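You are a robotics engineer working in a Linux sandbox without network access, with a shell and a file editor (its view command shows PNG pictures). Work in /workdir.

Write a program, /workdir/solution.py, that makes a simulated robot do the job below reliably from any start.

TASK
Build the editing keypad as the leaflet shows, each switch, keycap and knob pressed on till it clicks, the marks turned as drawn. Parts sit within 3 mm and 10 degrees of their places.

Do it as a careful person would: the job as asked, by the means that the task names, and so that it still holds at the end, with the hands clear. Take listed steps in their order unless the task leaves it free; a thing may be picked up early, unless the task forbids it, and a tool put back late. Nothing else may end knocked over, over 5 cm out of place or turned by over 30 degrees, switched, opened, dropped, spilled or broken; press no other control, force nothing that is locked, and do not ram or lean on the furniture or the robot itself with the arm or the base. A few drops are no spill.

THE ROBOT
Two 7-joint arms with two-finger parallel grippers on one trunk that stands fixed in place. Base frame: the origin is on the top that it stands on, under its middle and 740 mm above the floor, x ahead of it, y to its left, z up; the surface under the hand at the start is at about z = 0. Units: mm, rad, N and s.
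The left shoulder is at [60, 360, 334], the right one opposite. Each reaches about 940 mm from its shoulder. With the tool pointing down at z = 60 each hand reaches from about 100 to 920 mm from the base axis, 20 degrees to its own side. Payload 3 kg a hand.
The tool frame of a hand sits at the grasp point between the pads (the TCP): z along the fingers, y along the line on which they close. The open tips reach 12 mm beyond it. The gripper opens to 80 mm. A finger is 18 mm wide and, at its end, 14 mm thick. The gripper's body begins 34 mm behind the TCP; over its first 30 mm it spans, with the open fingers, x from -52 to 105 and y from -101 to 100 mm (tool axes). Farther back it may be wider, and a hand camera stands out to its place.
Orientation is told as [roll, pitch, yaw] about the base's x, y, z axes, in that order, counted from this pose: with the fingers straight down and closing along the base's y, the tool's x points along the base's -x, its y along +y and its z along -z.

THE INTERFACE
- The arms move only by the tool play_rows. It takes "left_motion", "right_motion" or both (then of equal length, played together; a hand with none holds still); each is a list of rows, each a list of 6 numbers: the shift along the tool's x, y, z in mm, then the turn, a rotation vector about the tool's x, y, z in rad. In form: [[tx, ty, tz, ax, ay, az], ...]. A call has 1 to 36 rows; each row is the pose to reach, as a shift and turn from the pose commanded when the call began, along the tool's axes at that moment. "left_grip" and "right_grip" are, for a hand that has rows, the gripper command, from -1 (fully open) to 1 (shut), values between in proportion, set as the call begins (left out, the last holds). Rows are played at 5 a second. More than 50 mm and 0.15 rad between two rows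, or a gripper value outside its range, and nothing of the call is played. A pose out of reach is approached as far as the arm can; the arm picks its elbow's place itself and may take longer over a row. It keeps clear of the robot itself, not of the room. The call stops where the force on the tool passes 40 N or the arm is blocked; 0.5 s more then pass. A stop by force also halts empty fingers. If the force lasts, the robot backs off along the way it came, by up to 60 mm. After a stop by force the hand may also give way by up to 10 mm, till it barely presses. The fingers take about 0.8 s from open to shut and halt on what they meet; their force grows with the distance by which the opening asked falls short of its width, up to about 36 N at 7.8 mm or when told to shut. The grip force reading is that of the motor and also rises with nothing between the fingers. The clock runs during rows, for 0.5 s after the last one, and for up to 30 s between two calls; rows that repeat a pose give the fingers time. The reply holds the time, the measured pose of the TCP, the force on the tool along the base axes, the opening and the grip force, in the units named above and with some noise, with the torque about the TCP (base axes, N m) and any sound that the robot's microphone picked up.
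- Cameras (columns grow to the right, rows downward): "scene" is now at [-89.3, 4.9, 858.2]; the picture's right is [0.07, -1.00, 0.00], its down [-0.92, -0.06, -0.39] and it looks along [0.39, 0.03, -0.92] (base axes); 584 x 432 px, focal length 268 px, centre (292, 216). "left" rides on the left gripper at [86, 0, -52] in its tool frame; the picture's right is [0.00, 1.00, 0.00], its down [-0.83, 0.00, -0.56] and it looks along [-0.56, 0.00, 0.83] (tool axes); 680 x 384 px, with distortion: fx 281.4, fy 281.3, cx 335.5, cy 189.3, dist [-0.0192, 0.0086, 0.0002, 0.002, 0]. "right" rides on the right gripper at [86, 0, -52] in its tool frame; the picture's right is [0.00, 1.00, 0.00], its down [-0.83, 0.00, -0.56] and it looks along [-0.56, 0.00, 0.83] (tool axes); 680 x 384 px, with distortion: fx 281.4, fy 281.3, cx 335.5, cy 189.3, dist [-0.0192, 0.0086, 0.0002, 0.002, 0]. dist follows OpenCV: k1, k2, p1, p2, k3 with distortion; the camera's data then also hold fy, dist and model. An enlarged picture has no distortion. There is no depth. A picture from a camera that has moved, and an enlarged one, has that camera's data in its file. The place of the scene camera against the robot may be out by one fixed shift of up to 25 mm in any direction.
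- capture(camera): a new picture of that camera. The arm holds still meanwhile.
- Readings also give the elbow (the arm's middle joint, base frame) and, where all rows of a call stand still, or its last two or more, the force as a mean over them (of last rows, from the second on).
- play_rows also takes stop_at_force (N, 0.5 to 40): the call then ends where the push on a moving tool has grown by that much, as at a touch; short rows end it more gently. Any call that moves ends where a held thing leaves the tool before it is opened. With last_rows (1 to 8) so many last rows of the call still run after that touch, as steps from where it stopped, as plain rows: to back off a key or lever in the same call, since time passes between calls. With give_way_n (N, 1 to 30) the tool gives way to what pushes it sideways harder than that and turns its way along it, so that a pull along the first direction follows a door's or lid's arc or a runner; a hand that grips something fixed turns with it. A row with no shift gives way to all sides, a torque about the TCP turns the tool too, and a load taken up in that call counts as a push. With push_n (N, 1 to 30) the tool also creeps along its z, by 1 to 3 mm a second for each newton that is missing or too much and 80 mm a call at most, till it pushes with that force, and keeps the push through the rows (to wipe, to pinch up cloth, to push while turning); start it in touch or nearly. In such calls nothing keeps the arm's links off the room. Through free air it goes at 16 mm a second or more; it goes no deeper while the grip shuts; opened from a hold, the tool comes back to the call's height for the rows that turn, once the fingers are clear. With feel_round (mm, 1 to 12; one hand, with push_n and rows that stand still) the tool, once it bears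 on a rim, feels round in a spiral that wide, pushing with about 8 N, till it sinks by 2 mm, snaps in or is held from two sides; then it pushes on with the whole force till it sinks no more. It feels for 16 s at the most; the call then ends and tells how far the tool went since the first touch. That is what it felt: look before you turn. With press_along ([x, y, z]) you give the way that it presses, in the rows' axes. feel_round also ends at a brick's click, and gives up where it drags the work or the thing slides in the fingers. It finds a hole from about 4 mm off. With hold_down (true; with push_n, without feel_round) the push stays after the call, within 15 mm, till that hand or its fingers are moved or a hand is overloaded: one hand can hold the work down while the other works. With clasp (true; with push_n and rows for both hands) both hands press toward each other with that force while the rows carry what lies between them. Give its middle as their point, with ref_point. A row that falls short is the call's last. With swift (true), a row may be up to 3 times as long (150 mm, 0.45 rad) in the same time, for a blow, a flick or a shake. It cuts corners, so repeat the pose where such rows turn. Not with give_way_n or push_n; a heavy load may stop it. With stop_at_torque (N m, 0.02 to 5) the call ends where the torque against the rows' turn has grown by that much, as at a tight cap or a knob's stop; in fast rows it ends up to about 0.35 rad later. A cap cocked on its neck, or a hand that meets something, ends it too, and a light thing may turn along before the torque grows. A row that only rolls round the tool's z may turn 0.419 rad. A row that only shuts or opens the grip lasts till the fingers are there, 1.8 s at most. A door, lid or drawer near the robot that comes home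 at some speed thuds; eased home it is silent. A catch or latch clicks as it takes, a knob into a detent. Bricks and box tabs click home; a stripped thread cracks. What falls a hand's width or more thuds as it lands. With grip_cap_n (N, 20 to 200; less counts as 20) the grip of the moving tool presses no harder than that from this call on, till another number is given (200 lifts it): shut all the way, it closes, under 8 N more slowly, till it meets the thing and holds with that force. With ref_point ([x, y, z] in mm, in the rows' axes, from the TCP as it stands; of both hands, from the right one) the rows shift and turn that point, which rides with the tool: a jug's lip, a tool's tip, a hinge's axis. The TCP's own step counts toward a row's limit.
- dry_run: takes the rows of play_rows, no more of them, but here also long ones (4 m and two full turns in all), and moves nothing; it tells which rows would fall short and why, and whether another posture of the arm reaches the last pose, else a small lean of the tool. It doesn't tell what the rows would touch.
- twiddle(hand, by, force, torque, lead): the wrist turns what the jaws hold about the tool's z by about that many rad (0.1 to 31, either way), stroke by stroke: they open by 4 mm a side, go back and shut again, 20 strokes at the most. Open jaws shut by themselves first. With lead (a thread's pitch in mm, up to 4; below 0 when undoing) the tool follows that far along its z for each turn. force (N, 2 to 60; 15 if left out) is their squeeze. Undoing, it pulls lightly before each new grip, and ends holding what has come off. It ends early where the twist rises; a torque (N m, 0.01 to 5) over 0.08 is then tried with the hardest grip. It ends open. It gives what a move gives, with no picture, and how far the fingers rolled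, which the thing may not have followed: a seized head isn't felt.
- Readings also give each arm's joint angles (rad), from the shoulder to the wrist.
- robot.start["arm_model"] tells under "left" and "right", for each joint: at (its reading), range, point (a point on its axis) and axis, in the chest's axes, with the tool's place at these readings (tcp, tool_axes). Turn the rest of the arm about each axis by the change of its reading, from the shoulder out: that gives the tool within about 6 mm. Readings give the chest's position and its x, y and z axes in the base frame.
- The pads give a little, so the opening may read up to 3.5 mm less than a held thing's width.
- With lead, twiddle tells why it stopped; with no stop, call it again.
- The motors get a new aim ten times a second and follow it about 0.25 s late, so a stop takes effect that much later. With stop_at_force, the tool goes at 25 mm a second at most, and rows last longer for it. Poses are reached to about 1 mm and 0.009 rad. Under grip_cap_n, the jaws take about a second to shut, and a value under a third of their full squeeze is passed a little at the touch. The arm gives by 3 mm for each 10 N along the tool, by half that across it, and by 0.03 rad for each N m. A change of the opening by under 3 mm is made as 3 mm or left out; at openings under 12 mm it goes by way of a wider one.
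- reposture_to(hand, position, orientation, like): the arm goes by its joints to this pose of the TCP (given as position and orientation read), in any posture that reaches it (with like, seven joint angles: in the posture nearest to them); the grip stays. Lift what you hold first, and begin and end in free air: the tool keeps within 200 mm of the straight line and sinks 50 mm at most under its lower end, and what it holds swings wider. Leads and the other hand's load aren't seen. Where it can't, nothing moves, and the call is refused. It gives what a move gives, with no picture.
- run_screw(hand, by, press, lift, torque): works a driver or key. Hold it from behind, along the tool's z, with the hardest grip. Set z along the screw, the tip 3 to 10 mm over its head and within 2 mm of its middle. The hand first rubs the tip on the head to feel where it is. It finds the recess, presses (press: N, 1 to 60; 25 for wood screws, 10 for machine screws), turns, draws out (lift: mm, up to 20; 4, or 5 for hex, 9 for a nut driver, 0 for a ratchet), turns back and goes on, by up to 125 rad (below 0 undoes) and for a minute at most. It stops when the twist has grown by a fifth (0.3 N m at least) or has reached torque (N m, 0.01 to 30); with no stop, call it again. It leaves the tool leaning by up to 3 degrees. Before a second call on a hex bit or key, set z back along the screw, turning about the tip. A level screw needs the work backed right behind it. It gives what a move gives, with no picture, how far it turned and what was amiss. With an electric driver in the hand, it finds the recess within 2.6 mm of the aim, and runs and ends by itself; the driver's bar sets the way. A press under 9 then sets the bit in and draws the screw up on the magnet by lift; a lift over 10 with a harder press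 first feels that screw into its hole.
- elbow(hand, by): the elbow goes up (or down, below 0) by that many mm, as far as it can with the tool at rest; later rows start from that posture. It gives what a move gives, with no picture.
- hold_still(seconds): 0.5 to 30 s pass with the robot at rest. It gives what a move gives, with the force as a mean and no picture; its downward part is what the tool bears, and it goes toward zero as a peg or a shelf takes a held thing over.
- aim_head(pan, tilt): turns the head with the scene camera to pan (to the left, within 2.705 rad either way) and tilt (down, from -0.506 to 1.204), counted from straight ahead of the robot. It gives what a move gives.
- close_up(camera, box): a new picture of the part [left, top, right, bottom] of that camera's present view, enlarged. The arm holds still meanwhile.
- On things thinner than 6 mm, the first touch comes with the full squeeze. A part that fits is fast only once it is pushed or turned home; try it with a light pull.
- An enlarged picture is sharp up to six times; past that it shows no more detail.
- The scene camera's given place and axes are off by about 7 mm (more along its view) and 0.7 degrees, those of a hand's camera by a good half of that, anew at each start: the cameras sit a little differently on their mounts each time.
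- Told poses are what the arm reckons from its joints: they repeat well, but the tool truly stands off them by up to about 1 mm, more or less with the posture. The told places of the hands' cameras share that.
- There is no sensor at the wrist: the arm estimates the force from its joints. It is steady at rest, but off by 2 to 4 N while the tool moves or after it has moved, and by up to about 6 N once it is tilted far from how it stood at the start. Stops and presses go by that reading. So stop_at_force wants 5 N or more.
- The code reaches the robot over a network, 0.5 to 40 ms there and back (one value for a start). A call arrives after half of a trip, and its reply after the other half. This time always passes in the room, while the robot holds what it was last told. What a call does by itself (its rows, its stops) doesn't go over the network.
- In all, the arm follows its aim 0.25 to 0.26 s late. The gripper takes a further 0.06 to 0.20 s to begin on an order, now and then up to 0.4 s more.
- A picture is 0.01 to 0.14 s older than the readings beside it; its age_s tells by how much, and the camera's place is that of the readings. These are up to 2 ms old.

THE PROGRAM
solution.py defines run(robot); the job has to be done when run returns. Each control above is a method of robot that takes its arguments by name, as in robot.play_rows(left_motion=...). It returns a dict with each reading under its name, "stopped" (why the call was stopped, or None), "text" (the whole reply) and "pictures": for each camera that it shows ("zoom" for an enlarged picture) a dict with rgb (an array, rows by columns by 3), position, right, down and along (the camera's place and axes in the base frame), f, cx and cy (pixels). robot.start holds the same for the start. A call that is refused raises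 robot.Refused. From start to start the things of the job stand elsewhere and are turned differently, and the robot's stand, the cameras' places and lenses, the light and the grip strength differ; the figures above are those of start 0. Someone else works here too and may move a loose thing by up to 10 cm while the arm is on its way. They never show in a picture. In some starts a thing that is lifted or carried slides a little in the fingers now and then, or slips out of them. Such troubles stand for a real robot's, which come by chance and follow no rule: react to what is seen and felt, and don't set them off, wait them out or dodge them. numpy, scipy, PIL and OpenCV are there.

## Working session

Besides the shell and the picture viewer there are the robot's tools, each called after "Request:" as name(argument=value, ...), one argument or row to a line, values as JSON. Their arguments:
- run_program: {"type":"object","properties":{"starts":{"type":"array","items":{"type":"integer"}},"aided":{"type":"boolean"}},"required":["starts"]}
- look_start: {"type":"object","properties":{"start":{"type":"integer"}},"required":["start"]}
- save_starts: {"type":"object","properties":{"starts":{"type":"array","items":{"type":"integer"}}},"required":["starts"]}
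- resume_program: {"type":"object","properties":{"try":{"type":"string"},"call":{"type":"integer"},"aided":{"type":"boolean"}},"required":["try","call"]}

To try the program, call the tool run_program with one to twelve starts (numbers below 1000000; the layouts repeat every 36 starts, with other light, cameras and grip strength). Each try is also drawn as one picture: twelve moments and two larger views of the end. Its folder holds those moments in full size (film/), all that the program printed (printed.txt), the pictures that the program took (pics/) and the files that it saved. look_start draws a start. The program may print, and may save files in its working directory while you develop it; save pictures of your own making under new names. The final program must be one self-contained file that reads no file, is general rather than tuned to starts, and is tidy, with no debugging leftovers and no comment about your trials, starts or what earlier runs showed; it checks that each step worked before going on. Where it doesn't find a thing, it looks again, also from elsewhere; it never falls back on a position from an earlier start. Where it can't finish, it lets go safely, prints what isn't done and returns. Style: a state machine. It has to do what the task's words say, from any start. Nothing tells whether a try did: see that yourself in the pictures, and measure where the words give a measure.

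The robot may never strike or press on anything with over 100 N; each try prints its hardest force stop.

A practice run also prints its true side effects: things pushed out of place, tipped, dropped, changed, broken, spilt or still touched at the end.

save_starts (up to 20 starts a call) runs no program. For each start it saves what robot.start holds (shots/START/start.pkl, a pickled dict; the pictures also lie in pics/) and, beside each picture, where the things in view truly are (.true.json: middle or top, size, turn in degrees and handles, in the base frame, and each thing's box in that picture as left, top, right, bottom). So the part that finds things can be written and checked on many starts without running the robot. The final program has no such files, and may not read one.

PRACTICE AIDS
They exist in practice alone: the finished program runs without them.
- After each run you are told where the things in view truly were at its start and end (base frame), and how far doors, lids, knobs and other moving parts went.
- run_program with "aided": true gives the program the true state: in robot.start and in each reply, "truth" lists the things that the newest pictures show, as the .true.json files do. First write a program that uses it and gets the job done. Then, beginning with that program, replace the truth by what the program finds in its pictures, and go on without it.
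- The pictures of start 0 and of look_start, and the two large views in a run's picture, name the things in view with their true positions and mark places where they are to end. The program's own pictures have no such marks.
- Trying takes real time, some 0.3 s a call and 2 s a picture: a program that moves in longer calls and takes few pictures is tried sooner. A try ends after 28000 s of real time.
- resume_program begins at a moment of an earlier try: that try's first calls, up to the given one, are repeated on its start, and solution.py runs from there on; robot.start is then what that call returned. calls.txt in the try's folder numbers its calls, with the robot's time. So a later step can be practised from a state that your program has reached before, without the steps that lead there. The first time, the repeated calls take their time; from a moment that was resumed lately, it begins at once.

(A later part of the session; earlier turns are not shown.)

Request:
run_program(
  starts=[289,292,295,297,298,299,301,305,306,307,324,326],
)

```text
start 289: the program ran to its end; ended at 1631 s after 1924 calls; force stops 1, the hardest at 40 N; side effects: none; picture: runs/042_start289/film.png
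truly, at the start (base frame, mm): keypad case middle [169.0, -67.0, 19.0], turned -128.0 degrees; white keycap middle [374.0, -93.0, 5.0], turned 157.0 degrees; green keycap middle [312.0, -117.0, 5.0], turned -177.0 degrees; key switch middle [308.0, -55.0, 8.0], turned -6.0 degrees; yellow keycap middle [366.0, -22.0, 5.0], turned -177.0 degrees; key switch middle [394.0, 274.0, 8.0], turned -154.0 degrees; black keycap middle [497.0, -252.0, 5.0], turned 2.0 degrees; purple keycap middle [445.0, 66.0, 5.0], turned -124.0 degrees; red keycap middle [430.0, -176.0, 5.0], turned -113.0 degrees; key switch middle [447.0, 265.0, 8.0], turned -96.0 degrees; pink keycap middle [397.0, 108.0, 5.0], turned -57.0 degrees; knurled knob middle [302.0, 152.0, 9.0], turned -141.0 degrees; knurled knob middle [364.0, -245.0, 9.0], turned -60.0 degrees; leaflet middle [588.0, -4.0, 133.0], turned -89.0 degrees
truly, at the end (base frame, mm): keypad case middle [207.0, -25.0, 19.0], turned -123.0 degrees; yellow keycap middle [237.0, -18.0, 36.0], turned -123.0 degrees; key switch middle [210.0, -60.0, 27.0], turned -33.0 degrees; black keycap middle [223.0, -39.0, 36.0], turned -33.0 degrees; purple keycap middle [210.0, -60.0, 36.0], turned -123.0 degrees; key switch middle [223.0, -39.0, 27.0], turned -124.0 degrees; pink keycap middle [200.0, 6.0, 36.0], turned -123.0 degrees; key switch middle [237.0, -18.0, 27.0], turned 147.0 degrees; orange keycap middle [187.0, -15.0, 36.0], turned -33.0 degrees; knurled knob middle [188.0, -93.0, 35.0], turned -45.0 degrees; knurled knob middle [151.0, -69.0, 35.0], turned -60.0 degrees
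The keypad is built.

start 292: the program ran to its end; ended at 1508 s after 1494 calls; force stops 0; side effects: none; picture: runs/042_start292/film.png
truly, at the start (base frame, mm): keypad case middle [299.0, 189.0, 19.0], turned -93.0 degrees; white keycap middle [156.0, -20.0, 5.0], turned 121.0 degrees; green keycap middle [421.0, -28.0, 5.0], turned 33.0 degrees; key switch middle [389.0, 469.0, 8.0], turned -117.0 degrees; yellow keycap middle [442.0, 288.0, 5.0], turned 3.0 degrees; black keycap middle [371.0, -105.0, 5.0], turned 136.0 degrees; purple keycap middle [267.0, 42.0, 5.0], turned -53.0 degrees; red keycap middle [323.0, 45.0, 5.0], turned -54.0 degrees; key switch middle [427.0, 128.0, 8.0], turned 46.0 degrees; blue keycap middle [456.0, 60.0, 5.0], turned 14.0 degrees; key switch middle [372.0, 319.0, 8.0], turned 1.0 degrees; pink keycap middle [426.0, 185.0, 5.0], turned 169.0 degrees; orange keycap middle [368.0, -28.0, 5.0], turned -8.0 degrees; knurled knob middle [502.0, -61.0, 9.0], turned 119.0 degrees; leaflet middle [591.0, 232.0, 133.0], turned -88.0 degrees
truly, at the end (base frame, mm): keypad case middle [350.0, 116.0, 19.0], turned -105.0 degrees; white keycap middle [389.0, 180.0, 36.0], turned -105.0 degrees; key switch middle [369.0, 108.0, 27.0], turned 74.0 degrees; green keycap middle [383.0, 156.0, 36.0], turned -105.0 degrees; yellow keycap middle [376.0, 132.0, 36.0], turned 75.0 degrees; key switch middle [363.0, 84.0, 27.0], turned -105.0 degrees; black keycap middle [369.0, 108.0, 36.0], turned 164.0 degrees; purple keycap middle [363.0, 84.0, 36.0], turned -105.0 degrees; red keycap middle [347.0, 192.0, 36.0], turned -15.0 degrees; blue keycap middle [340.0, 167.0, 36.0], turned 74.0 degrees; key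 switch middle [376.0, 132.0, 27.0], turned -16.0 degrees; pink keycap middle [334.0, 143.0, 36.0], turned -105.0 degrees; orange keycap middle [327.0, 119.0, 36.0], turned -105.0 degrees; knurled knob middle [310.0, 58.0, 35.0], turned 130.0 degrees; knurled knob middle [352.0, 46.0, 35.0], turned -135.0 degrees; leaflet middle [591.0, 232.0, 133.0], turned -88.0 degrees
The keypad is built.

start 295: the program ran to its end; ended at 1939 s after 1820 calls; force stops 0; side effects: none; picture: runs/042_start295/film.png
truly, at the start (base frame, mm): keypad case middle [228.0, 258.0, 19.0], turned -112.0 degrees; white keycap middle [415.0, 184.0, 5.0], turned -178.0 degrees; green keycap middle [538.0, -72.0, 5.0], turned 160.0 degrees; key switch middle [462.0, 165.0, 8.0], turned 138.0 degrees; key switch middle [461.0, 398.0, 8.0], turned 79.0 degrees; key switch middle [419.0, 495.0, 8.0], turned -133.0 degrees; key switch middle [420.0, 456.0, 8.0], turned -164.0 degrees; knurled knob middle [316.0, 95.0, 9.0], turned 80.0 degrees; knurled knob middle [351.0, -42.0, 9.0], turned 29.0 degrees; leaflet middle [604.0, 185.0, 133.0], turned -89.0 degrees
truly, at the end (base frame, mm): keypad case middle [269.0, 224.0, 19.0], turned -121.0 degrees; white keycap middle [324.0, 275.0, 36.0], turned -121.0 degrees; green keycap middle [311.0, 254.0, 36.0], turned -121.0 degrees; key switch middle [272.0, 190.0, 27.0], turned -31.0 degrees; yellow keycap middle [298.0, 232.0, 36.0], turned 59.0 degrees; key switch middle [274.0, 277.0, 27.0], turned -121.0 degrees; black keycap middle [285.0, 211.0, 36.0], turned 59.0 degrees; purple keycap middle [272.0, 190.0, 36.0], turned -121.0 degrees; blue keycap middle [274.0, 277.0, 36.0], turned 59.0 degrees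; pink keycap middle [261.0, 255.0, 36.0], turned -121.0 degrees; orange keycap middle [248.0, 234.0, 36.0], turned 149.0 degrees; knurled knob middle [252.0, 156.0, 35.0], turned 86.0 degrees; knurled knob middle [215.0, 179.0, 35.0], turned 5.0 degrees
The keypad is built.

start 297: the program ran to its end; ended at 1099 s after 1125 calls; force stops 1, the hardest at 40 N; side effects: none; picture: runs/042_start297/film.png
truly, at the start (base frame, mm): keypad case middle [291.0, 54.0, 19.0], turned -96.0 degrees; green keycap middle [461.0, 59.0, 5.0], turned 10.0 degrees; key switch middle [494.0, 282.0, 8.0], turned -1.0 degrees; key switch middle [408.0, 134.0, 8.0], turned -154.0 degrees; pink keycap middle [503.0, -205.0, 5.0], turned -116.0 degrees; knurled knob middle [242.0, 341.0, 9.0], turned -49.0 degrees; knurled knob middle [425.0, 179.0, 9.0], turned 120.0 degrees; leaflet middle [608.0, 36.0, 133.0], turned -90.0 degrees
truly, at the end (base frame, mm): keypad case middle [280.0, 55.0, 19.0], turned -97.0 degrees; yellow keycap middle [304.0, 75.0, 36.0], turned -97.0 degrees; key switch middle [301.0, 50.0, 27.0], turned -7.0 degrees; black keycap middle [301.0, 50.0, 36.0], turned 83.0 degrees; purple keycap middle [298.0, 25.0, 36.0], turned -97.0 degrees; key switch middle [304.0, 75.0, 27.0], turned 83.0 degrees; key switch middle [298.0, 25.0, 27.0], turned 173.0 degrees; pink keycap middle [260.0, 80.0, 36.0], turned -97.0 degrees; orange keycap middle [257.0, 55.0, 36.0], turned 83.0 degrees; knurled knob middle [249.0, -9.0, 35.0], turned 28.0 degrees; knurled knob middle [293.0, -14.0, 35.0], turned -49.0 degrees
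The keypad is built.

start 298: the program ran to its end; ended at 1072 s after 1231 calls; force stops 0; side effects: none; picture: runs/042_start298/film.png
truly, at the start (base frame, mm): keypad case middle [280.0, 90.0, 19.0], turned -90.0 degrees; white keycap middle [199.0, 75.0, 5.0], turned 167.0 degrees; key switch middle [428.0, 40.0, 8.0], turned 36.0 degrees; green keycap middle [318.0, -76.0, 5.0], turned 56.0 degrees; yellow keycap middle [329.0, 251.0, 5.0], turned 122.0 degrees; black keycap middle [387.0, 3.0, 5.0], turned 171.0 degrees; purple keycap middle [269.0, -124.0, 5.0], turned -86.0 degrees; red keycap middle [202.0, -79.0, 5.0], turned 77.0 degrees; blue keycap middle [394.0, -59.0, 5.0], turned 20.0 degrees; key switch middle [479.0, 271.0, 8.0], turned -101.0 degrees; pink keycap middle [412.0, 141.0, 5.0], turned -28.0 degrees; orange keycap middle [372.0, 89.0, 5.0], turned 95.0 degrees; knurled knob middle [250.0, -79.0, 9.0], turned -174.0 degrees; knurled knob middle [455.0, -128.0, 9.0], turned -19.0 degrees; leaflet middle [590.0, 1.0, 133.0], turned -91.0 degrees
truly, at the end (base frame, mm): keypad case middle [278.0, 84.0, 19.0], turned -90.0 degrees; key switch middle [299.0, 106.0, 27.0], turned 90.0 degrees; white keycap middle [299.0, 156.0, 36.0], turned -90.0 degrees; key switch middle [255.0, 81.0, 27.0], turned 180.0 degrees; green keycap middle [299.0, 131.0, 36.0], turned -90.0 degrees; key switch middle [255.0, 131.0, 27.0], turned 180.0 degrees; yellow keycap middle [299.0, 106.0, 36.0], turned 90.0 degrees; key switch middle [255.0, 106.0, 27.0], turned -180.0 degrees; black keycap middle [299.0, 81.0, 36.0], turned -180.0 degrees; key switch middle [299.0, 156.0, 27.0], turned 90.0 degrees; purple keycap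 middle [299.0, 56.0, 36.0], turned -90.0 degrees; key switch middle [299.0, 56.0, 27.0], turned 180.0 degrees; red keycap middle [255.0, 156.0, 36.0], turned 90.0 degrees; key switch middle [299.0, 131.0, 27.0], turned 90.0 degrees; blue keycap middle [255.0, 131.0, 36.0], turned 0.0 degrees; key switch middle [255.0, 156.0, 27.0], turned 0.0 degrees
The keypad is built.

start 299: the program ran to its end; ended at 1650 s after 1670 calls; force stops 2, the hardest at 40 N; side effects: none; picture: runs/042_start299/film.png
truly, at the start (base frame, mm): keypad case middle [188.0, -76.0, 19.0], turned 88.0 degrees; white keycap middle [450.0, -158.0, 5.0], turned -7.0 degrees; yellow keycap middle [427.0, 22.0, 5.0], turned -109.0 degrees; black keycap middle [397.0, -220.0, 5.0], turned 111.0 degrees; purple keycap middle [363.0, -117.0, 5.0], turned 170.0 degrees; key switch middle [433.0, 134.0, 8.0], turned -15.0 degrees; red keycap middle [506.0, -221.0, 5.0], turned 162.0 degrees; blue keycap middle [416.0, -259.0, 5.0], turned -108.0 degrees; pink keycap middle [463.0, -93.0, 5.0], turned -20.0 degrees; key switch middle [307.0, -190.0, 8.0], turned -22.0 degrees; knurled knob middle [382.0, -12.0, 9.0], turned -120.0 degrees; knurled knob middle [240.0, -260.0, 9.0], turned -4.0 degrees; leaflet middle [606.0, 27.0, 133.0], turned -90.0 degrees
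truly, at the end (base frame, mm): keypad case middle [179.0, -65.0, 19.0], turned 75.0 degrees; white keycap middle [140.0, -130.0, 36.0], turned 75.0 degrees; key switch middle [202.0, -68.0, 27.0], turned 165.0 degrees; green keycap middle [146.0, -106.0, 36.0], turned 75.0 degrees; purple keycap middle [165.0, -33.0, 36.0], turned 75.0 degrees; key switch middle [165.0, -33.0, 27.0], turned 165.0 degrees; red keycap middle [183.0, -141.0, 36.0], turned 165.0 degrees; orange keycap middle [202.0, -68.0, 36.0], turned 165.0 degrees; knurled knob middle [218.0, -6.0, 35.0], turned -42.0 degrees; knurled knob middle [175.0, 5.0, 35.0], turned -4.0 degrees
The keypad is built.

start 301: the program ran to its end; ended at 1483 s after 1458 calls; force stops 0; side effects: none; picture: runs/042_start301/film.png
truly, at the start (base frame, mm): keypad case middle [216.0, 152.0, 19.0], turned -82.0 degrees; green keycap middle [405.0, -142.0, 5.0], turned 167.0 degrees; purple keycap middle [377.0, 81.0, 5.0], turned 116.0 degrees; key switch middle [415.0, 253.0, 8.0], turned -70.0 degrees; knurled knob middle [312.0, 198.0, 9.0], turned 178.0 degrees; knurled knob middle [106.0, -18.0, 9.0], turned -20.0 degrees; leaflet middle [545.0, 263.0, 133.0], turned -92.0 degrees
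truly, at the end (base frame, mm): keypad case middle [225.0, 129.0, 19.0], turned -85.0 degrees; white keycap middle [241.0, 202.0, 36.0], turned -85.0 degrees; key switch middle [245.0, 152.0, 27.0], turned -85.0 degrees; green keycap middle [243.0, 177.0, 36.0], turned -85.0 degrees; key switch middle [201.0, 149.0, 27.0], turned -176.0 degrees; yellow keycap middle [245.0, 152.0, 36.0], turned 95.0 degrees; key switch middle [248.0, 102.0, 27.0], turned -176.0 degrees; black keycap middle [247.0, 127.0, 36.0], turned 4.0 degrees; purple keycap middle [248.0, 102.0, 36.0], turned -86.0 degrees; key switch middle [247.0, 127.0, 27.0], turned 4.0 degrees; blue keycap middle [199.0, 174.0, 36.0], turned -85.0 degrees; key switch middle [203.0, 124.0, 27.0], turned 95.0 degrees; pink keycap middle [201.0, 149.0, 36.0], turned -86.0 degrees; key switch middle [199.0, 174.0, 27.0], turned -85.0 degrees; orange keycap middle [203.0, 124.0, 36.0], turned 5.0 degrees; knurled knob middle [252.0, 63.0, 35.0], turned -52.0 degrees
The keypad is built.

start 305: the program ran to its end; ended at 1149 s after 973 calls; force stops 0; side effects: none; picture: runs/042_start305/film.png
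truly, at the start (base frame, mm): keypad case middle [225.0, 112.0, 19.0], turned -86.0 degrees; key switch middle [516.0, 401.0, 8.0], turned 93.0 degrees; knurled knob middle [185.0, 330.0, 9.0], turned -135.0 degrees; knurled knob middle [346.0, -147.0, 9.0], turned -96.0 degrees; leaflet middle [595.0, 90.0, 133.0], turned -89.0 degrees
truly, at the end (base frame, mm): keypad case middle [230.0, 112.0, 19.0], turned -87.0 degrees; white keycap middle [361.0, 199.0, 5.0], turned -138.0 degrees; key switch middle [8.0, 221.0, 8.0], turned -173.0 degrees; key switch middle [249.0, 135.0, 27.0], turned -87.0 degrees; key switch middle [246.0, 185.0, 27.0], turned 93.0 degrees; purple keycap middle [339.0, 53.0, 5.0], turned -171.0 degrees; key switch middle [251.0, 110.0, 27.0], turned -87.0 degrees; knurled knob middle [185.0, 330.0, 9.0], turned -135.0 degrees; knurled knob middle [346.0, -147.0, 9.0], turned -96.0 degrees
Not done: switch 8, switch 9, white keycap, green keycap, yellow keycap, black keycap, purple keycap, red keycap, blue keycap, pink keycap, orange keycap, knob 1, knob 2

start 306: the program ran to its end; ended at 1690 s after 1591 calls; force stops 0; side effects: none; picture: runs/042_start306/film.png
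truly, at the start (base frame, mm): keypad case middle [152.0, 163.0, 19.0], turned 9.0 degrees; white keycap middle [309.0, 233.0, 5.0], turned 112.0 degrees; key switch middle [456.0, 356.0, 8.0], turned 81.0 degrees; green keycap middle [436.0, 240.0, 5.0], turned 18.0 degrees; yellow keycap middle [221.0, 30.0, 5.0], turned 90.0 degrees; black keycap middle [399.0, 112.0, 5.0], turned -173.0 degrees; key switch middle [393.0, 401.0, 8.0], turned -78.0 degrees; purple keycap middle [319.0, 110.0, 5.0], turned -143.0 degrees; key switch middle [498.0, 432.0, 8.0], turned 32.0 degrees; red keycap middle [322.0, -14.0, 5.0], turned 2.0 degrees; blue keycap middle [360.0, 225.0, 5.0], turned -146.0 degrees; pink keycap middle [259.0, 21.0, 5.0], turned -174.0 degrees; orange keycap middle [148.0, -113.0, 5.0], turned 1.0 degrees; knurled knob middle [249.0, -64.0, 9.0], turned 35.0 degrees; leaflet middle [586.0, 98.0, 133.0], turned -92.0 degrees
truly, at the end (base frame, mm): keypad case middle [195.0, 145.0, 19.0], turned 26.0 degrees; key switch middle [166.0, 154.0, 27.0], turned -64.0 degrees; white keycap middle [121.0, 133.0, 36.0], turned 26.0 degrees; green keycap middle [144.0, 143.0, 36.0], turned 26.0 degrees; key switch middle [189.0, 165.0, 27.0], turned -154.0 degrees; yellow keycap middle [166.0, 154.0, 36.0], turned 26.0 degrees; key switch middle [144.0, 143.0, 27.0], turned 115.0 degrees; black keycap middle [189.0, 165.0, 36.0], turned -154.0 degrees; purple keycap middle [211.0, 176.0, 36.0], turned 26.0 degrees; red keycap middle [140.0, 93.0, 36.0], turned 26.0 degrees; blue keycap middle [163.0, 104.0, 36.0], turned -154.0 degrees; pink keycap middle [185.0, 114.0, 36.0], turned -154.0 degrees; key switch middle [121.0, 133.0, 27.0], turned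 116.0 degrees; orange keycap middle [208.0, 125.0, 36.0], turned -155.0 degrees; knurled knob middle [266.0, 153.0, 35.0], turned -2.0 degrees; knurled knob middle [247.0, 193.0, 35.0], turned 31.0 degrees
The keypad is built.

start 307: the program ran to its end; ended at 1707 s after 1755 calls; force stops 0; side effects: none; picture: runs/042_start307/film.png
truly, at the start (base frame, mm): keypad case middle [284.0, 177.0, 19.0], turned -82.0 degrees; white keycap middle [456.0, 71.0, 5.0], turned 0.0 degrees; green keycap middle [418.0, -166.0, 5.0], turned -167.0 degrees; key switch middle [445.0, 318.0, 8.0], turned -24.0 degrees; yellow keycap middle [383.0, 131.0, 5.0], turned 32.0 degrees; key switch middle [426.0, 446.0, 8.0], turned -155.0 degrees; black keycap middle [286.0, -12.0, 5.0], turned -51.0 degrees; key switch middle [474.0, 525.0, 8.0], turned 96.0 degrees; purple keycap middle [374.0, 209.0, 5.0], turned -7.0 degrees; red keycap middle [189.0, 80.0, 5.0], turned 51.0 degrees; blue keycap middle [171.0, 225.0, 5.0], turned 127.0 degrees; pink keycap middle [402.0, -55.0, 5.0], turned 46.0 degrees; key switch middle [430.0, 208.0, 8.0], turned -108.0 degrees; orange keycap middle [319.0, 329.0, 5.0], turned 84.0 degrees; knurled knob middle [225.0, 330.0, 9.0], turned 117.0 degrees; knurled knob middle [357.0, 12.0, 9.0], turned 127.0 degrees
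truly, at the end (base frame, mm): keypad case middle [277.0, 93.0, 19.0], turned -78.0 degrees; white keycap middle [283.0, 167.0, 36.0], turned -78.0 degrees; green keycap middle [288.0, 143.0, 36.0], turned -78.0 degrees; key switch middle [298.0, 94.0, 27.0], turned -78.0 degrees; yellow keycap middle [293.0, 119.0, 36.0], turned 102.0 degrees; key switch middle [303.0, 70.0, 27.0], turned -169.0 degrees; black keycap middle [298.0, 94.0, 36.0], turned -78.0 degrees; purple keycap middle [303.0, 70.0, 36.0], turned -78.0 degrees; red keycap middle [240.0, 159.0, 36.0], turned 12.0 degrees; blue keycap middle [245.0, 134.0, 36.0], turned 102.0 degrees; pink keycap middle [250.0, 110.0, 36.0], turned 102.0 degrees; key switch middle [293.0, 119.0, 27.0], turned 12.0 degrees; orange keycap middle [255.0, 85.0, 36.0], turned 102.0 degrees; knurled knob middle [268.0, 22.0, 35.0], turned -150.0 degrees; knurled knob middle [311.0, 31.0, 35.0], turned -139.0 degrees
The keypad is built.

start 324: the program ran to its end; ended at 2500 s after 2663 calls; force stops 0; side effects: none; picture: runs/042_start324/film.png
truly, at the start (base frame, mm): keypad case middle [335.0, 165.0, 19.0], turned -165.0 degrees; white keycap middle [189.0, 116.0, 5.0], turned -43.0 degrees; green keycap middle [151.0, -242.0, 5.0], turned -49.0 degrees; yellow keycap middle [361.0, -44.0, 5.0], turned 42.0 degrees; black keycap middle [382.0, -91.0, 5.0], turned 94.0 degrees; purple keycap middle [258.0, -16.0, 5.0], turned 99.0 degrees; key switch middle [408.0, 19.0, 8.0], turned 49.0 degrees; key switch middle [371.0, 290.0, 8.0], turned 124.0 degrees; blue keycap middle [292.0, -79.0, 5.0], turned 65.0 degrees; key switch middle [411.0, 303.0, 8.0], turned -102.0 degrees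; pink keycap middle [172.0, 44.0, 5.0], turned -164.0 degrees; key switch middle [395.0, 63.0, 8.0], turned 3.0 degrees; orange keycap middle [167.0, -96.0, 5.0], turned 144.0 degrees; knurled knob middle [382.0, 362.0, 9.0], turned -111.0 degrees; knurled knob middle [232.0, -184.0, 9.0], turned 130.0 degrees; leaflet middle [601.0, 106.0, 133.0], turned -92.0 degrees
truly, at the end (base frame, mm): keypad case middle [278.0, 214.0, 19.0], turned -55.0 degrees; key switch middle [297.0, 224.0, 27.0], turned 125.0 degrees; white keycap middle [254.0, 285.0, 36.0], turned -55.0 degrees; key switch middle [261.0, 199.0, 27.0], turned -55.0 degrees; green keycap middle [151.0, -242.0, 5.0], turned -49.0 degrees; key switch middle [311.0, 203.0, 27.0], turned -145.0 degrees; yellow keycap middle [283.0, 244.0, 36.0], turned -55.0 degrees; key switch middle [232.0, 240.0, 27.0], turned 35.0 degrees; black keycap middle [297.0, 224.0, 36.0], turned -145.0 degrees; key switch middle [246.0, 219.0, 27.0], turned 125.0 degrees; purple keycap middle [311.0, 203.0, 36.0], turned -55.0 degrees; key switch middle [218.0, 260.0, 27.0], turned 125.0 degrees; red keycap middle [268.0, 265.0, 36.0], turned 123.0 degrees; key switch middle [268.0, 265.0, 27.0], turned -145.0 degrees; blue keycap middle [232.0, 240.0, 36.0], turned 125.0 degrees; key switch middle [283.0, 244.0, 27.0], turned 35.0 degrees
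Not done: green keycap, red keycap, knob 1, knob 2

start 326: the program ran to its end; ended at 1560 s after 1594 calls; force stops 1, the hardest at 40 N; side effects: none; picture: runs/042_start326/film.png
truly, at the start (base frame, mm): keypad case middle [329.0, 152.0, 19.0], turned 86.0 degrees; green keycap middle [416.0, 15.0, 5.0], turned 45.0 degrees; red keycap middle [461.0, 26.0, 5.0], turned -65.0 degrees; knurled knob middle [209.0, -170.0, 9.0], turned 169.0 degrees; leaflet middle [606.0, 179.0, 133.0], turned -90.0 degrees
truly, at the end (base frame, mm): keypad case middle [331.0, 149.0, 19.0], turned 87.0 degrees; white keycap middle [306.0, 78.0, 36.0], turned 87.0 degrees; green keycap middle [307.0, 103.0, 36.0], turned 87.0 degrees; black keycap middle [310.0, 153.0, 36.0], turned -3.0 degrees; purple keycap middle [311.0, 178.0, 36.0], turned 87.0 degrees; red keycap middle [350.0, 76.0, 36.0], turned 177.0 degrees; blue keycap middle [351.0, 101.0, 36.0], turned 87.0 degrees; key switch middle [311.0, 178.0, 27.0], turned 87.0 degrees; pink keycap middle [353.0, 126.0, 36.0], turned -93.0 degrees; knurled knob middle [313.0, 217.0, 35.0], turned 29.0 degrees; knurled knob middle [357.0, 215.0, 35.0], turned 166.0 degrees
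The keypad is built.
```

```bash
cd /workdir; python dev/brief.py 'runs/042_start305' | cut -c1-420; echo; python dev/brief.py 'runs/042_start324' | cut -c1-420; grep -h -B0 nudged runs/042_*/log.txt | wc -l
```

```text
== runs/042_start305
 <find_case> <survey>
87 x22 r swit(315,227)>s1 z0.0 w14.3 h0.5,-0.2/1.0 T0.9 C0.9 C3.3 H-0.1* a0.3/0.8
131 r swit(68,164)>s2 <GONE> <lose> <search> S E[sw z5.7 t119 0.15]
167 x6 r swit(386,-0)>s2 z-0.2 w14.3 h1.0,-0.4/1.0 T0.4 C0.6 C2.9 H-0.4* a0.4/0.8
199 r swit(328,276)>s3 z0.1 w14.3 <FORCED> <DROP> <search> S S E[sw z0.2 t76 0.91]
227 x10 r swit(384,69,0.8)>Non z-0.1 w14.5 <search> S
265 r swit(362,117)>s3 z-0.1 w14.3 h0.7,-0.4/1.0 T0.5 C0.5 C0.9 C2.8 H-0.1* a0.7/0.8
302 r swit(234,-45)>s4 z-0.6 w14.3 h1.4,-0.2/1.0 T0.9 C0.9 C2.5 H-0.2* a0.6/0.8
334 r swit(437,134)>s5 z0.3 w14.3 h0.2,-0.2/1.0 T1.1 C1.1 C3.8 H-0.9* a0.2/0.8
368 l swit(417,408)>Non z1.3 w14.3
404 r swit(391,251)>s6 z0.1 w14.3 h0.5,-0.3/1.0 T1.3 C1.3 C3.5 H-0.3* a1.3/0.8
446 l swit(397,372)>Non z-0.4 w14.3
481 r swit(390,251)>s7 z0.2 w14.3 h0.5,-0.3/1.0 T0.9 C1.0 C1.1 C3.4 H-0.5* a1.9/0.8
528 l swit(513,402)>Non z-0.1 w13.9 <search> S E[sw z3.4 t154 0.18] S E[sw z2 t90 0.4] S E[sw z-4.7 t112 0.34] E[sw z8.0 t91 0.26;sw z25.4 t95 0.32] E[sw z5.3 t147 0.17] E[sw z-5.1 t54 0.34] S E[sw z-4.3 t104 0.22] E[sw z-3.0 t101 0.19] S E[sw z0.6 t100 0.87]
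777 x65 r swit(12,212,-0.5)>Non <survey> <search> S S S E[sw z-5.5 t30 0.22] S E[sw z0.6 t111 0.65;sw z-1.6 t101 0.66]
909 x18 r swit(12,212,-0.5)>Non <!!> <lose> <survey> <search> S S E[sw z0.3 t100 0.84;sw z0.3 t100 0.83] <survey> <search> S S E[sw z-1.4 t100 0.73;sw z-1.4 t100 0.72]
1101 x16 r swit(10,216,-0.5)>Non <!!> <lose> <finish> end 1134.10

== runs/042_start324
 <find_case> <survey>
87 x3 l swit(395,62)>s1 z0.2 w14.6 h0.0,-0.9/1.0 T3.6 H-1.3* a0.1/0.9
121 l swit(371,289)>s2 z-0.4 w14.6 h-0.1,-0.9/1.0 T1.4 H-1.1* a0.1/0.8
148 l swit(411,302)>s3 z0.0 w14.6 h0.4,-0.8/1.0 T1.9 H-1.2* a0.1/0.8
173 l swit(265,42)>s4 z-0.4 w14.6 h0.4,-0.8/1.0 T3.5 H-1.3* a0.6/0.9
199 l swit(409,18)>s5 z-0.4 w14.6 <FORCED> <DROP> <search> S
218 l swit(219,33)>s5 z-0.2 w14.6 h0.3,-1.0/1.0 T1.7 H-1.6* a0.5/0.8
243 l swit(373,62)>s6 z-0.3 w14.6 h0.7,-0.9/1.0 T3.7 H-1.5* a0.0/0.8
269 r swit(105,126)>s7 z0.1 w14.6 h-0.2,0.4/1.0 T3.7 H0.0* a0.3/1.0
306 r swit(231,273)>s8 z-0.4 w14.6 h-0.3,0.1/1.0 T2.2 C2.4 C3.2 H-0.5* a1.5/1.0
340 x16 r swit(116,42,0.6)>Non z-0.2 w14.6
371 r swit(309,3)>s9 z-0.3 w14.6 h-0.4,0.5/1.0 T-0.0 C-0.0 C3.4 H0.0* a1.0/0.8
404 r yell(361,-45)>yel z-0.2 w17.3 <ASIDE>
432 x7 r whit(190,115)>whi z0.2 w17.3 h-0.7,0.1/1.0 T2.7 P4.9* a1.0/1.0
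454 r blac(381,-91)>bla z-0.6 w17.3 h-0.7,0.4/1.0 T3.0 P4.4* a0.7/1.0
475 r yell(379,8)>yel z-0.3 w17.3 h-0.3,0.2/1.0 T2.9 P4.4* a0.9/1.0
499 r red(329,51)>red z0.0 w17.3 <FORCED> <DROP> <search> S S E[re z22.2 t173 0.89;re z22.2 t173 0.89]
527 x10 r red(407,184)>Non <nudge> <lose> <search> S E[re z22.5 t173 0.85;re z14.3 t54 0.4;re z22.5 t173 0.84]
548 x10 l red(360,169)>Non z0.1 w17.7 <search> S E[re z0.2 t177 0.92]
605 x10 l red(391,47,0.8)>Non z-0.1 w17.7 <search> S E[re z-0.1 t176 0.83;re z-0.3 t176 0.83]
645 x10 l red(351,-2,-0.5)>Non z0.1 w17.5 <search> S E[re z0.8 t106 0.91]
693 x10 l red(391,34)>Non z0.2 w17.7
716 l purp(258,-18)>pur z-0.5 w17.3 h-0.0,-0.7/1.0 T2.4 P4.5* a0.6/1.0
738 l red(343,-2)>red z0.2 w17.3 <FORCED> <DROP> <search> S S E[re z32.9 t1 1.0;re z33.0 t1 1.0]
772 x10 l red(376,177)>Non <nudge> <lose> <search> S E[re z33.1 t1 1.0;re z33.1 t1 1.0]
801 x10 l red(385,139)>Non z4.2 w13.8 <ASTRAY> <lose> <search> S E[re z33.0 t1 1.0;re z33.0 t0 0.99]
832 x10 l red(386,138)>Non <ASTRAY> z3.8 w13.9 <lose> <search> S E[re z31.6 t1 1.0;re z31.6 t1 1.0]
859 x10 l red(390,110)>Non <nudge> <lose> <search> S E[re z31.6 t2 1.0;re z31.7 t1 1.0]
891 x10 l red(390,122)>Non <nudge> <lose> <search> S E[re z31.7 t0 0.98;re z22.2 t55 0.52;re z31.7 t0 0.99]
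924 x10 l red(392,140)>Non <nudge> <lose> <search> S E[re z31.5 t1 0.95;re z22.0 t58 0.52;re z31.4 t1 0.93]
958 x10 l red(393,155)>Non <nudge> <lose> <search> S E[re z30.7 t33 0.6;re z31.8 t1 1.0;re z31.8 t1 1.0]
999 x10 l red(391,167)>Non <nudge> <lose> <search> S E[re z33.7 t15 0.6;re z31.8 t1 1.0;re z31.8 t1 1.0]
1039 x10 l red(386,183)>Non <nudge> <lose> <search> S E[re z34.7 t24 0.58;re z26.4 t83 0.36;re z31.6 t1 0.96]
1076 x10 l red(383,198)>Non <nudge> <lose> <search> S E[re z34.9 t23 0.56;re z26.1 t44 0.59;re z31.6 t2 1.0]
1116 x10 l red(377,213)>Non <nudge> <lose> <search> S E[re z33.5 t23 0.49;re z31.4 t1 1.0;re z31.4 t1 1.0]
1155 x10 l red(368,226)>Non <nudge> <lose> <search> S E[re z16.7 t106 0.5;re z26.9 t51 0.39;re z14.8 t95 0.7]
1190 x10 r blue(293,-80)>blu z0.3 w17.3 h-0.8,0.2/1.0 T2.9 P4.5* a0.8/1.0
1252 r pink(172,44)>pin z-0.2 w17.3 h-0.1,0.2/1.0 T2.5 P2.9 C2.9 P6.1* a1.3/1.0
1312 x10 r oran(168,-97)>ora z0.3 w17.3 h-0.5,0.4/1.0 T3.0 P5.2* a0.8/1.0 <survey> <search> S S E[re z9 t55 0.44;re z31.3 t3 0.92;re z39.7 t5 0.45]
1434 x10 l red(360,239)>Non <nudge> <lose> <search> S E[re z19.0 t4 0.56;re z31.3 t2 0.98;re z18.5 t100 0.63]
1474 x10 l red(351,248)>Non <nudge> <lose> <search> S E[re z25.0 t63 0.65;re z27.5 t25 0.49;re z31.7 t2 0.91]
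1516 l red(342,260)>Non <nudge> <lose> <search> S E[re z26.7 t43 0.56;re z31.7 t1 0.97;re z31.7 t1 0.97]
1556 x8 l red(331,267)>Non <nudge> <lose> <search> S E[re z27.4 t51 0.56;re z31.8 t1 1.0;re z31.8 t1 1.0]
1590 x1 l red(337,265)>Non <nudge> <lose> <search> S E[re z25.3 t43 0.58;re z32.0 t1 1.0;re z32.0 t1 1.0]
1629 x28 l red(332,267)>Non <nudge> <lose> <search> S E[re z23.9 t75 0.56;re z32.0 t0 1.0;re z32.0 t0 1.0]
1667 x29 l red(337,265)>Non <nudge> <lose> <search> S E[re z27.6 t25 0.67;re z32.1 t2 0.94;re z32.3 t0 0.96]
1707 x52 r red(332,267)>Non <nudge> <lose> <search> S E[re z30.6 t1 0.99;re z31.5 t107 0.34]
1752 x14 r red(316,279)>Non <nudge> <lose> <search> S E[re z30.1 t3 0.93;re z30.6 t98 0.34]
1789 x14 r red(300,288)>Non <nudge> <lose> <search> S E[re z30.0 t4 0.89;re z32.1 t88 0.35]
1838 x11 r red(287,296)>Non <nudge> <lose> <search> S E[re z30.5 t29 0.54;re z31.5 t111 0.38;re z30.2 t3 0.83]
1895 x30 r case(227,186)>Non <slide> z0.4 w49.8
1934 x24 r case(248,189)>Non <slide> z0.5 w49.8
1992 x20 r case(248,187,-0.3)>Non <slide> z-0.3 w49.6
2053 r red(240,299,-0.3)>Non z-0.6 w0.0 <lose> <search> S E[re z26.2 t169 0.41;re z27.8 t77 0.37;re z28.0 t15 0.41] S E[re z-6.6 t96 0.3] E[re z26.5 t87 0.41;re z14.6 t30 0.55;re z17.1 t14 0.65]
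2195 x54 l red(180,307,0.8)>Non <lose> <search> S E[re z19.5 t7 0.49;re z18.8 t5 0.63;re z18.9 t5 0.64]
2226 l case(281,187,0.3)>Non <slide> z0.5 w49.6
2249 x275 r red(189,320,-0.5)>Non z0.1 w0.0 <lose> <search> S E[re z-6.7 t49 0.23] S E[re z15.4 t95 0.57;re z31.0 t1 0.97;re z14.3 t101 0.55]
2380 x9 l red(322,287)>Non <nudge> <lose> <search> S E[re z17.1 t111 0.64;re z31.2 t1 0.99;re z17.6 t103 0.57]
2411 x12 l red(315,285)>Non <nudge> <lose> <search> S E[re z15.1 t87 0.56;re z31.1 t0 0.97;re z15.9 t86 0.64]
2446 r red(303,281)>Non <nudge> <lose> <search> S E[re z24.8 t32 0.58;re z26.6 t46 0.31;re z30.5 t2 0.98] <finish> end 2488.60
111
```

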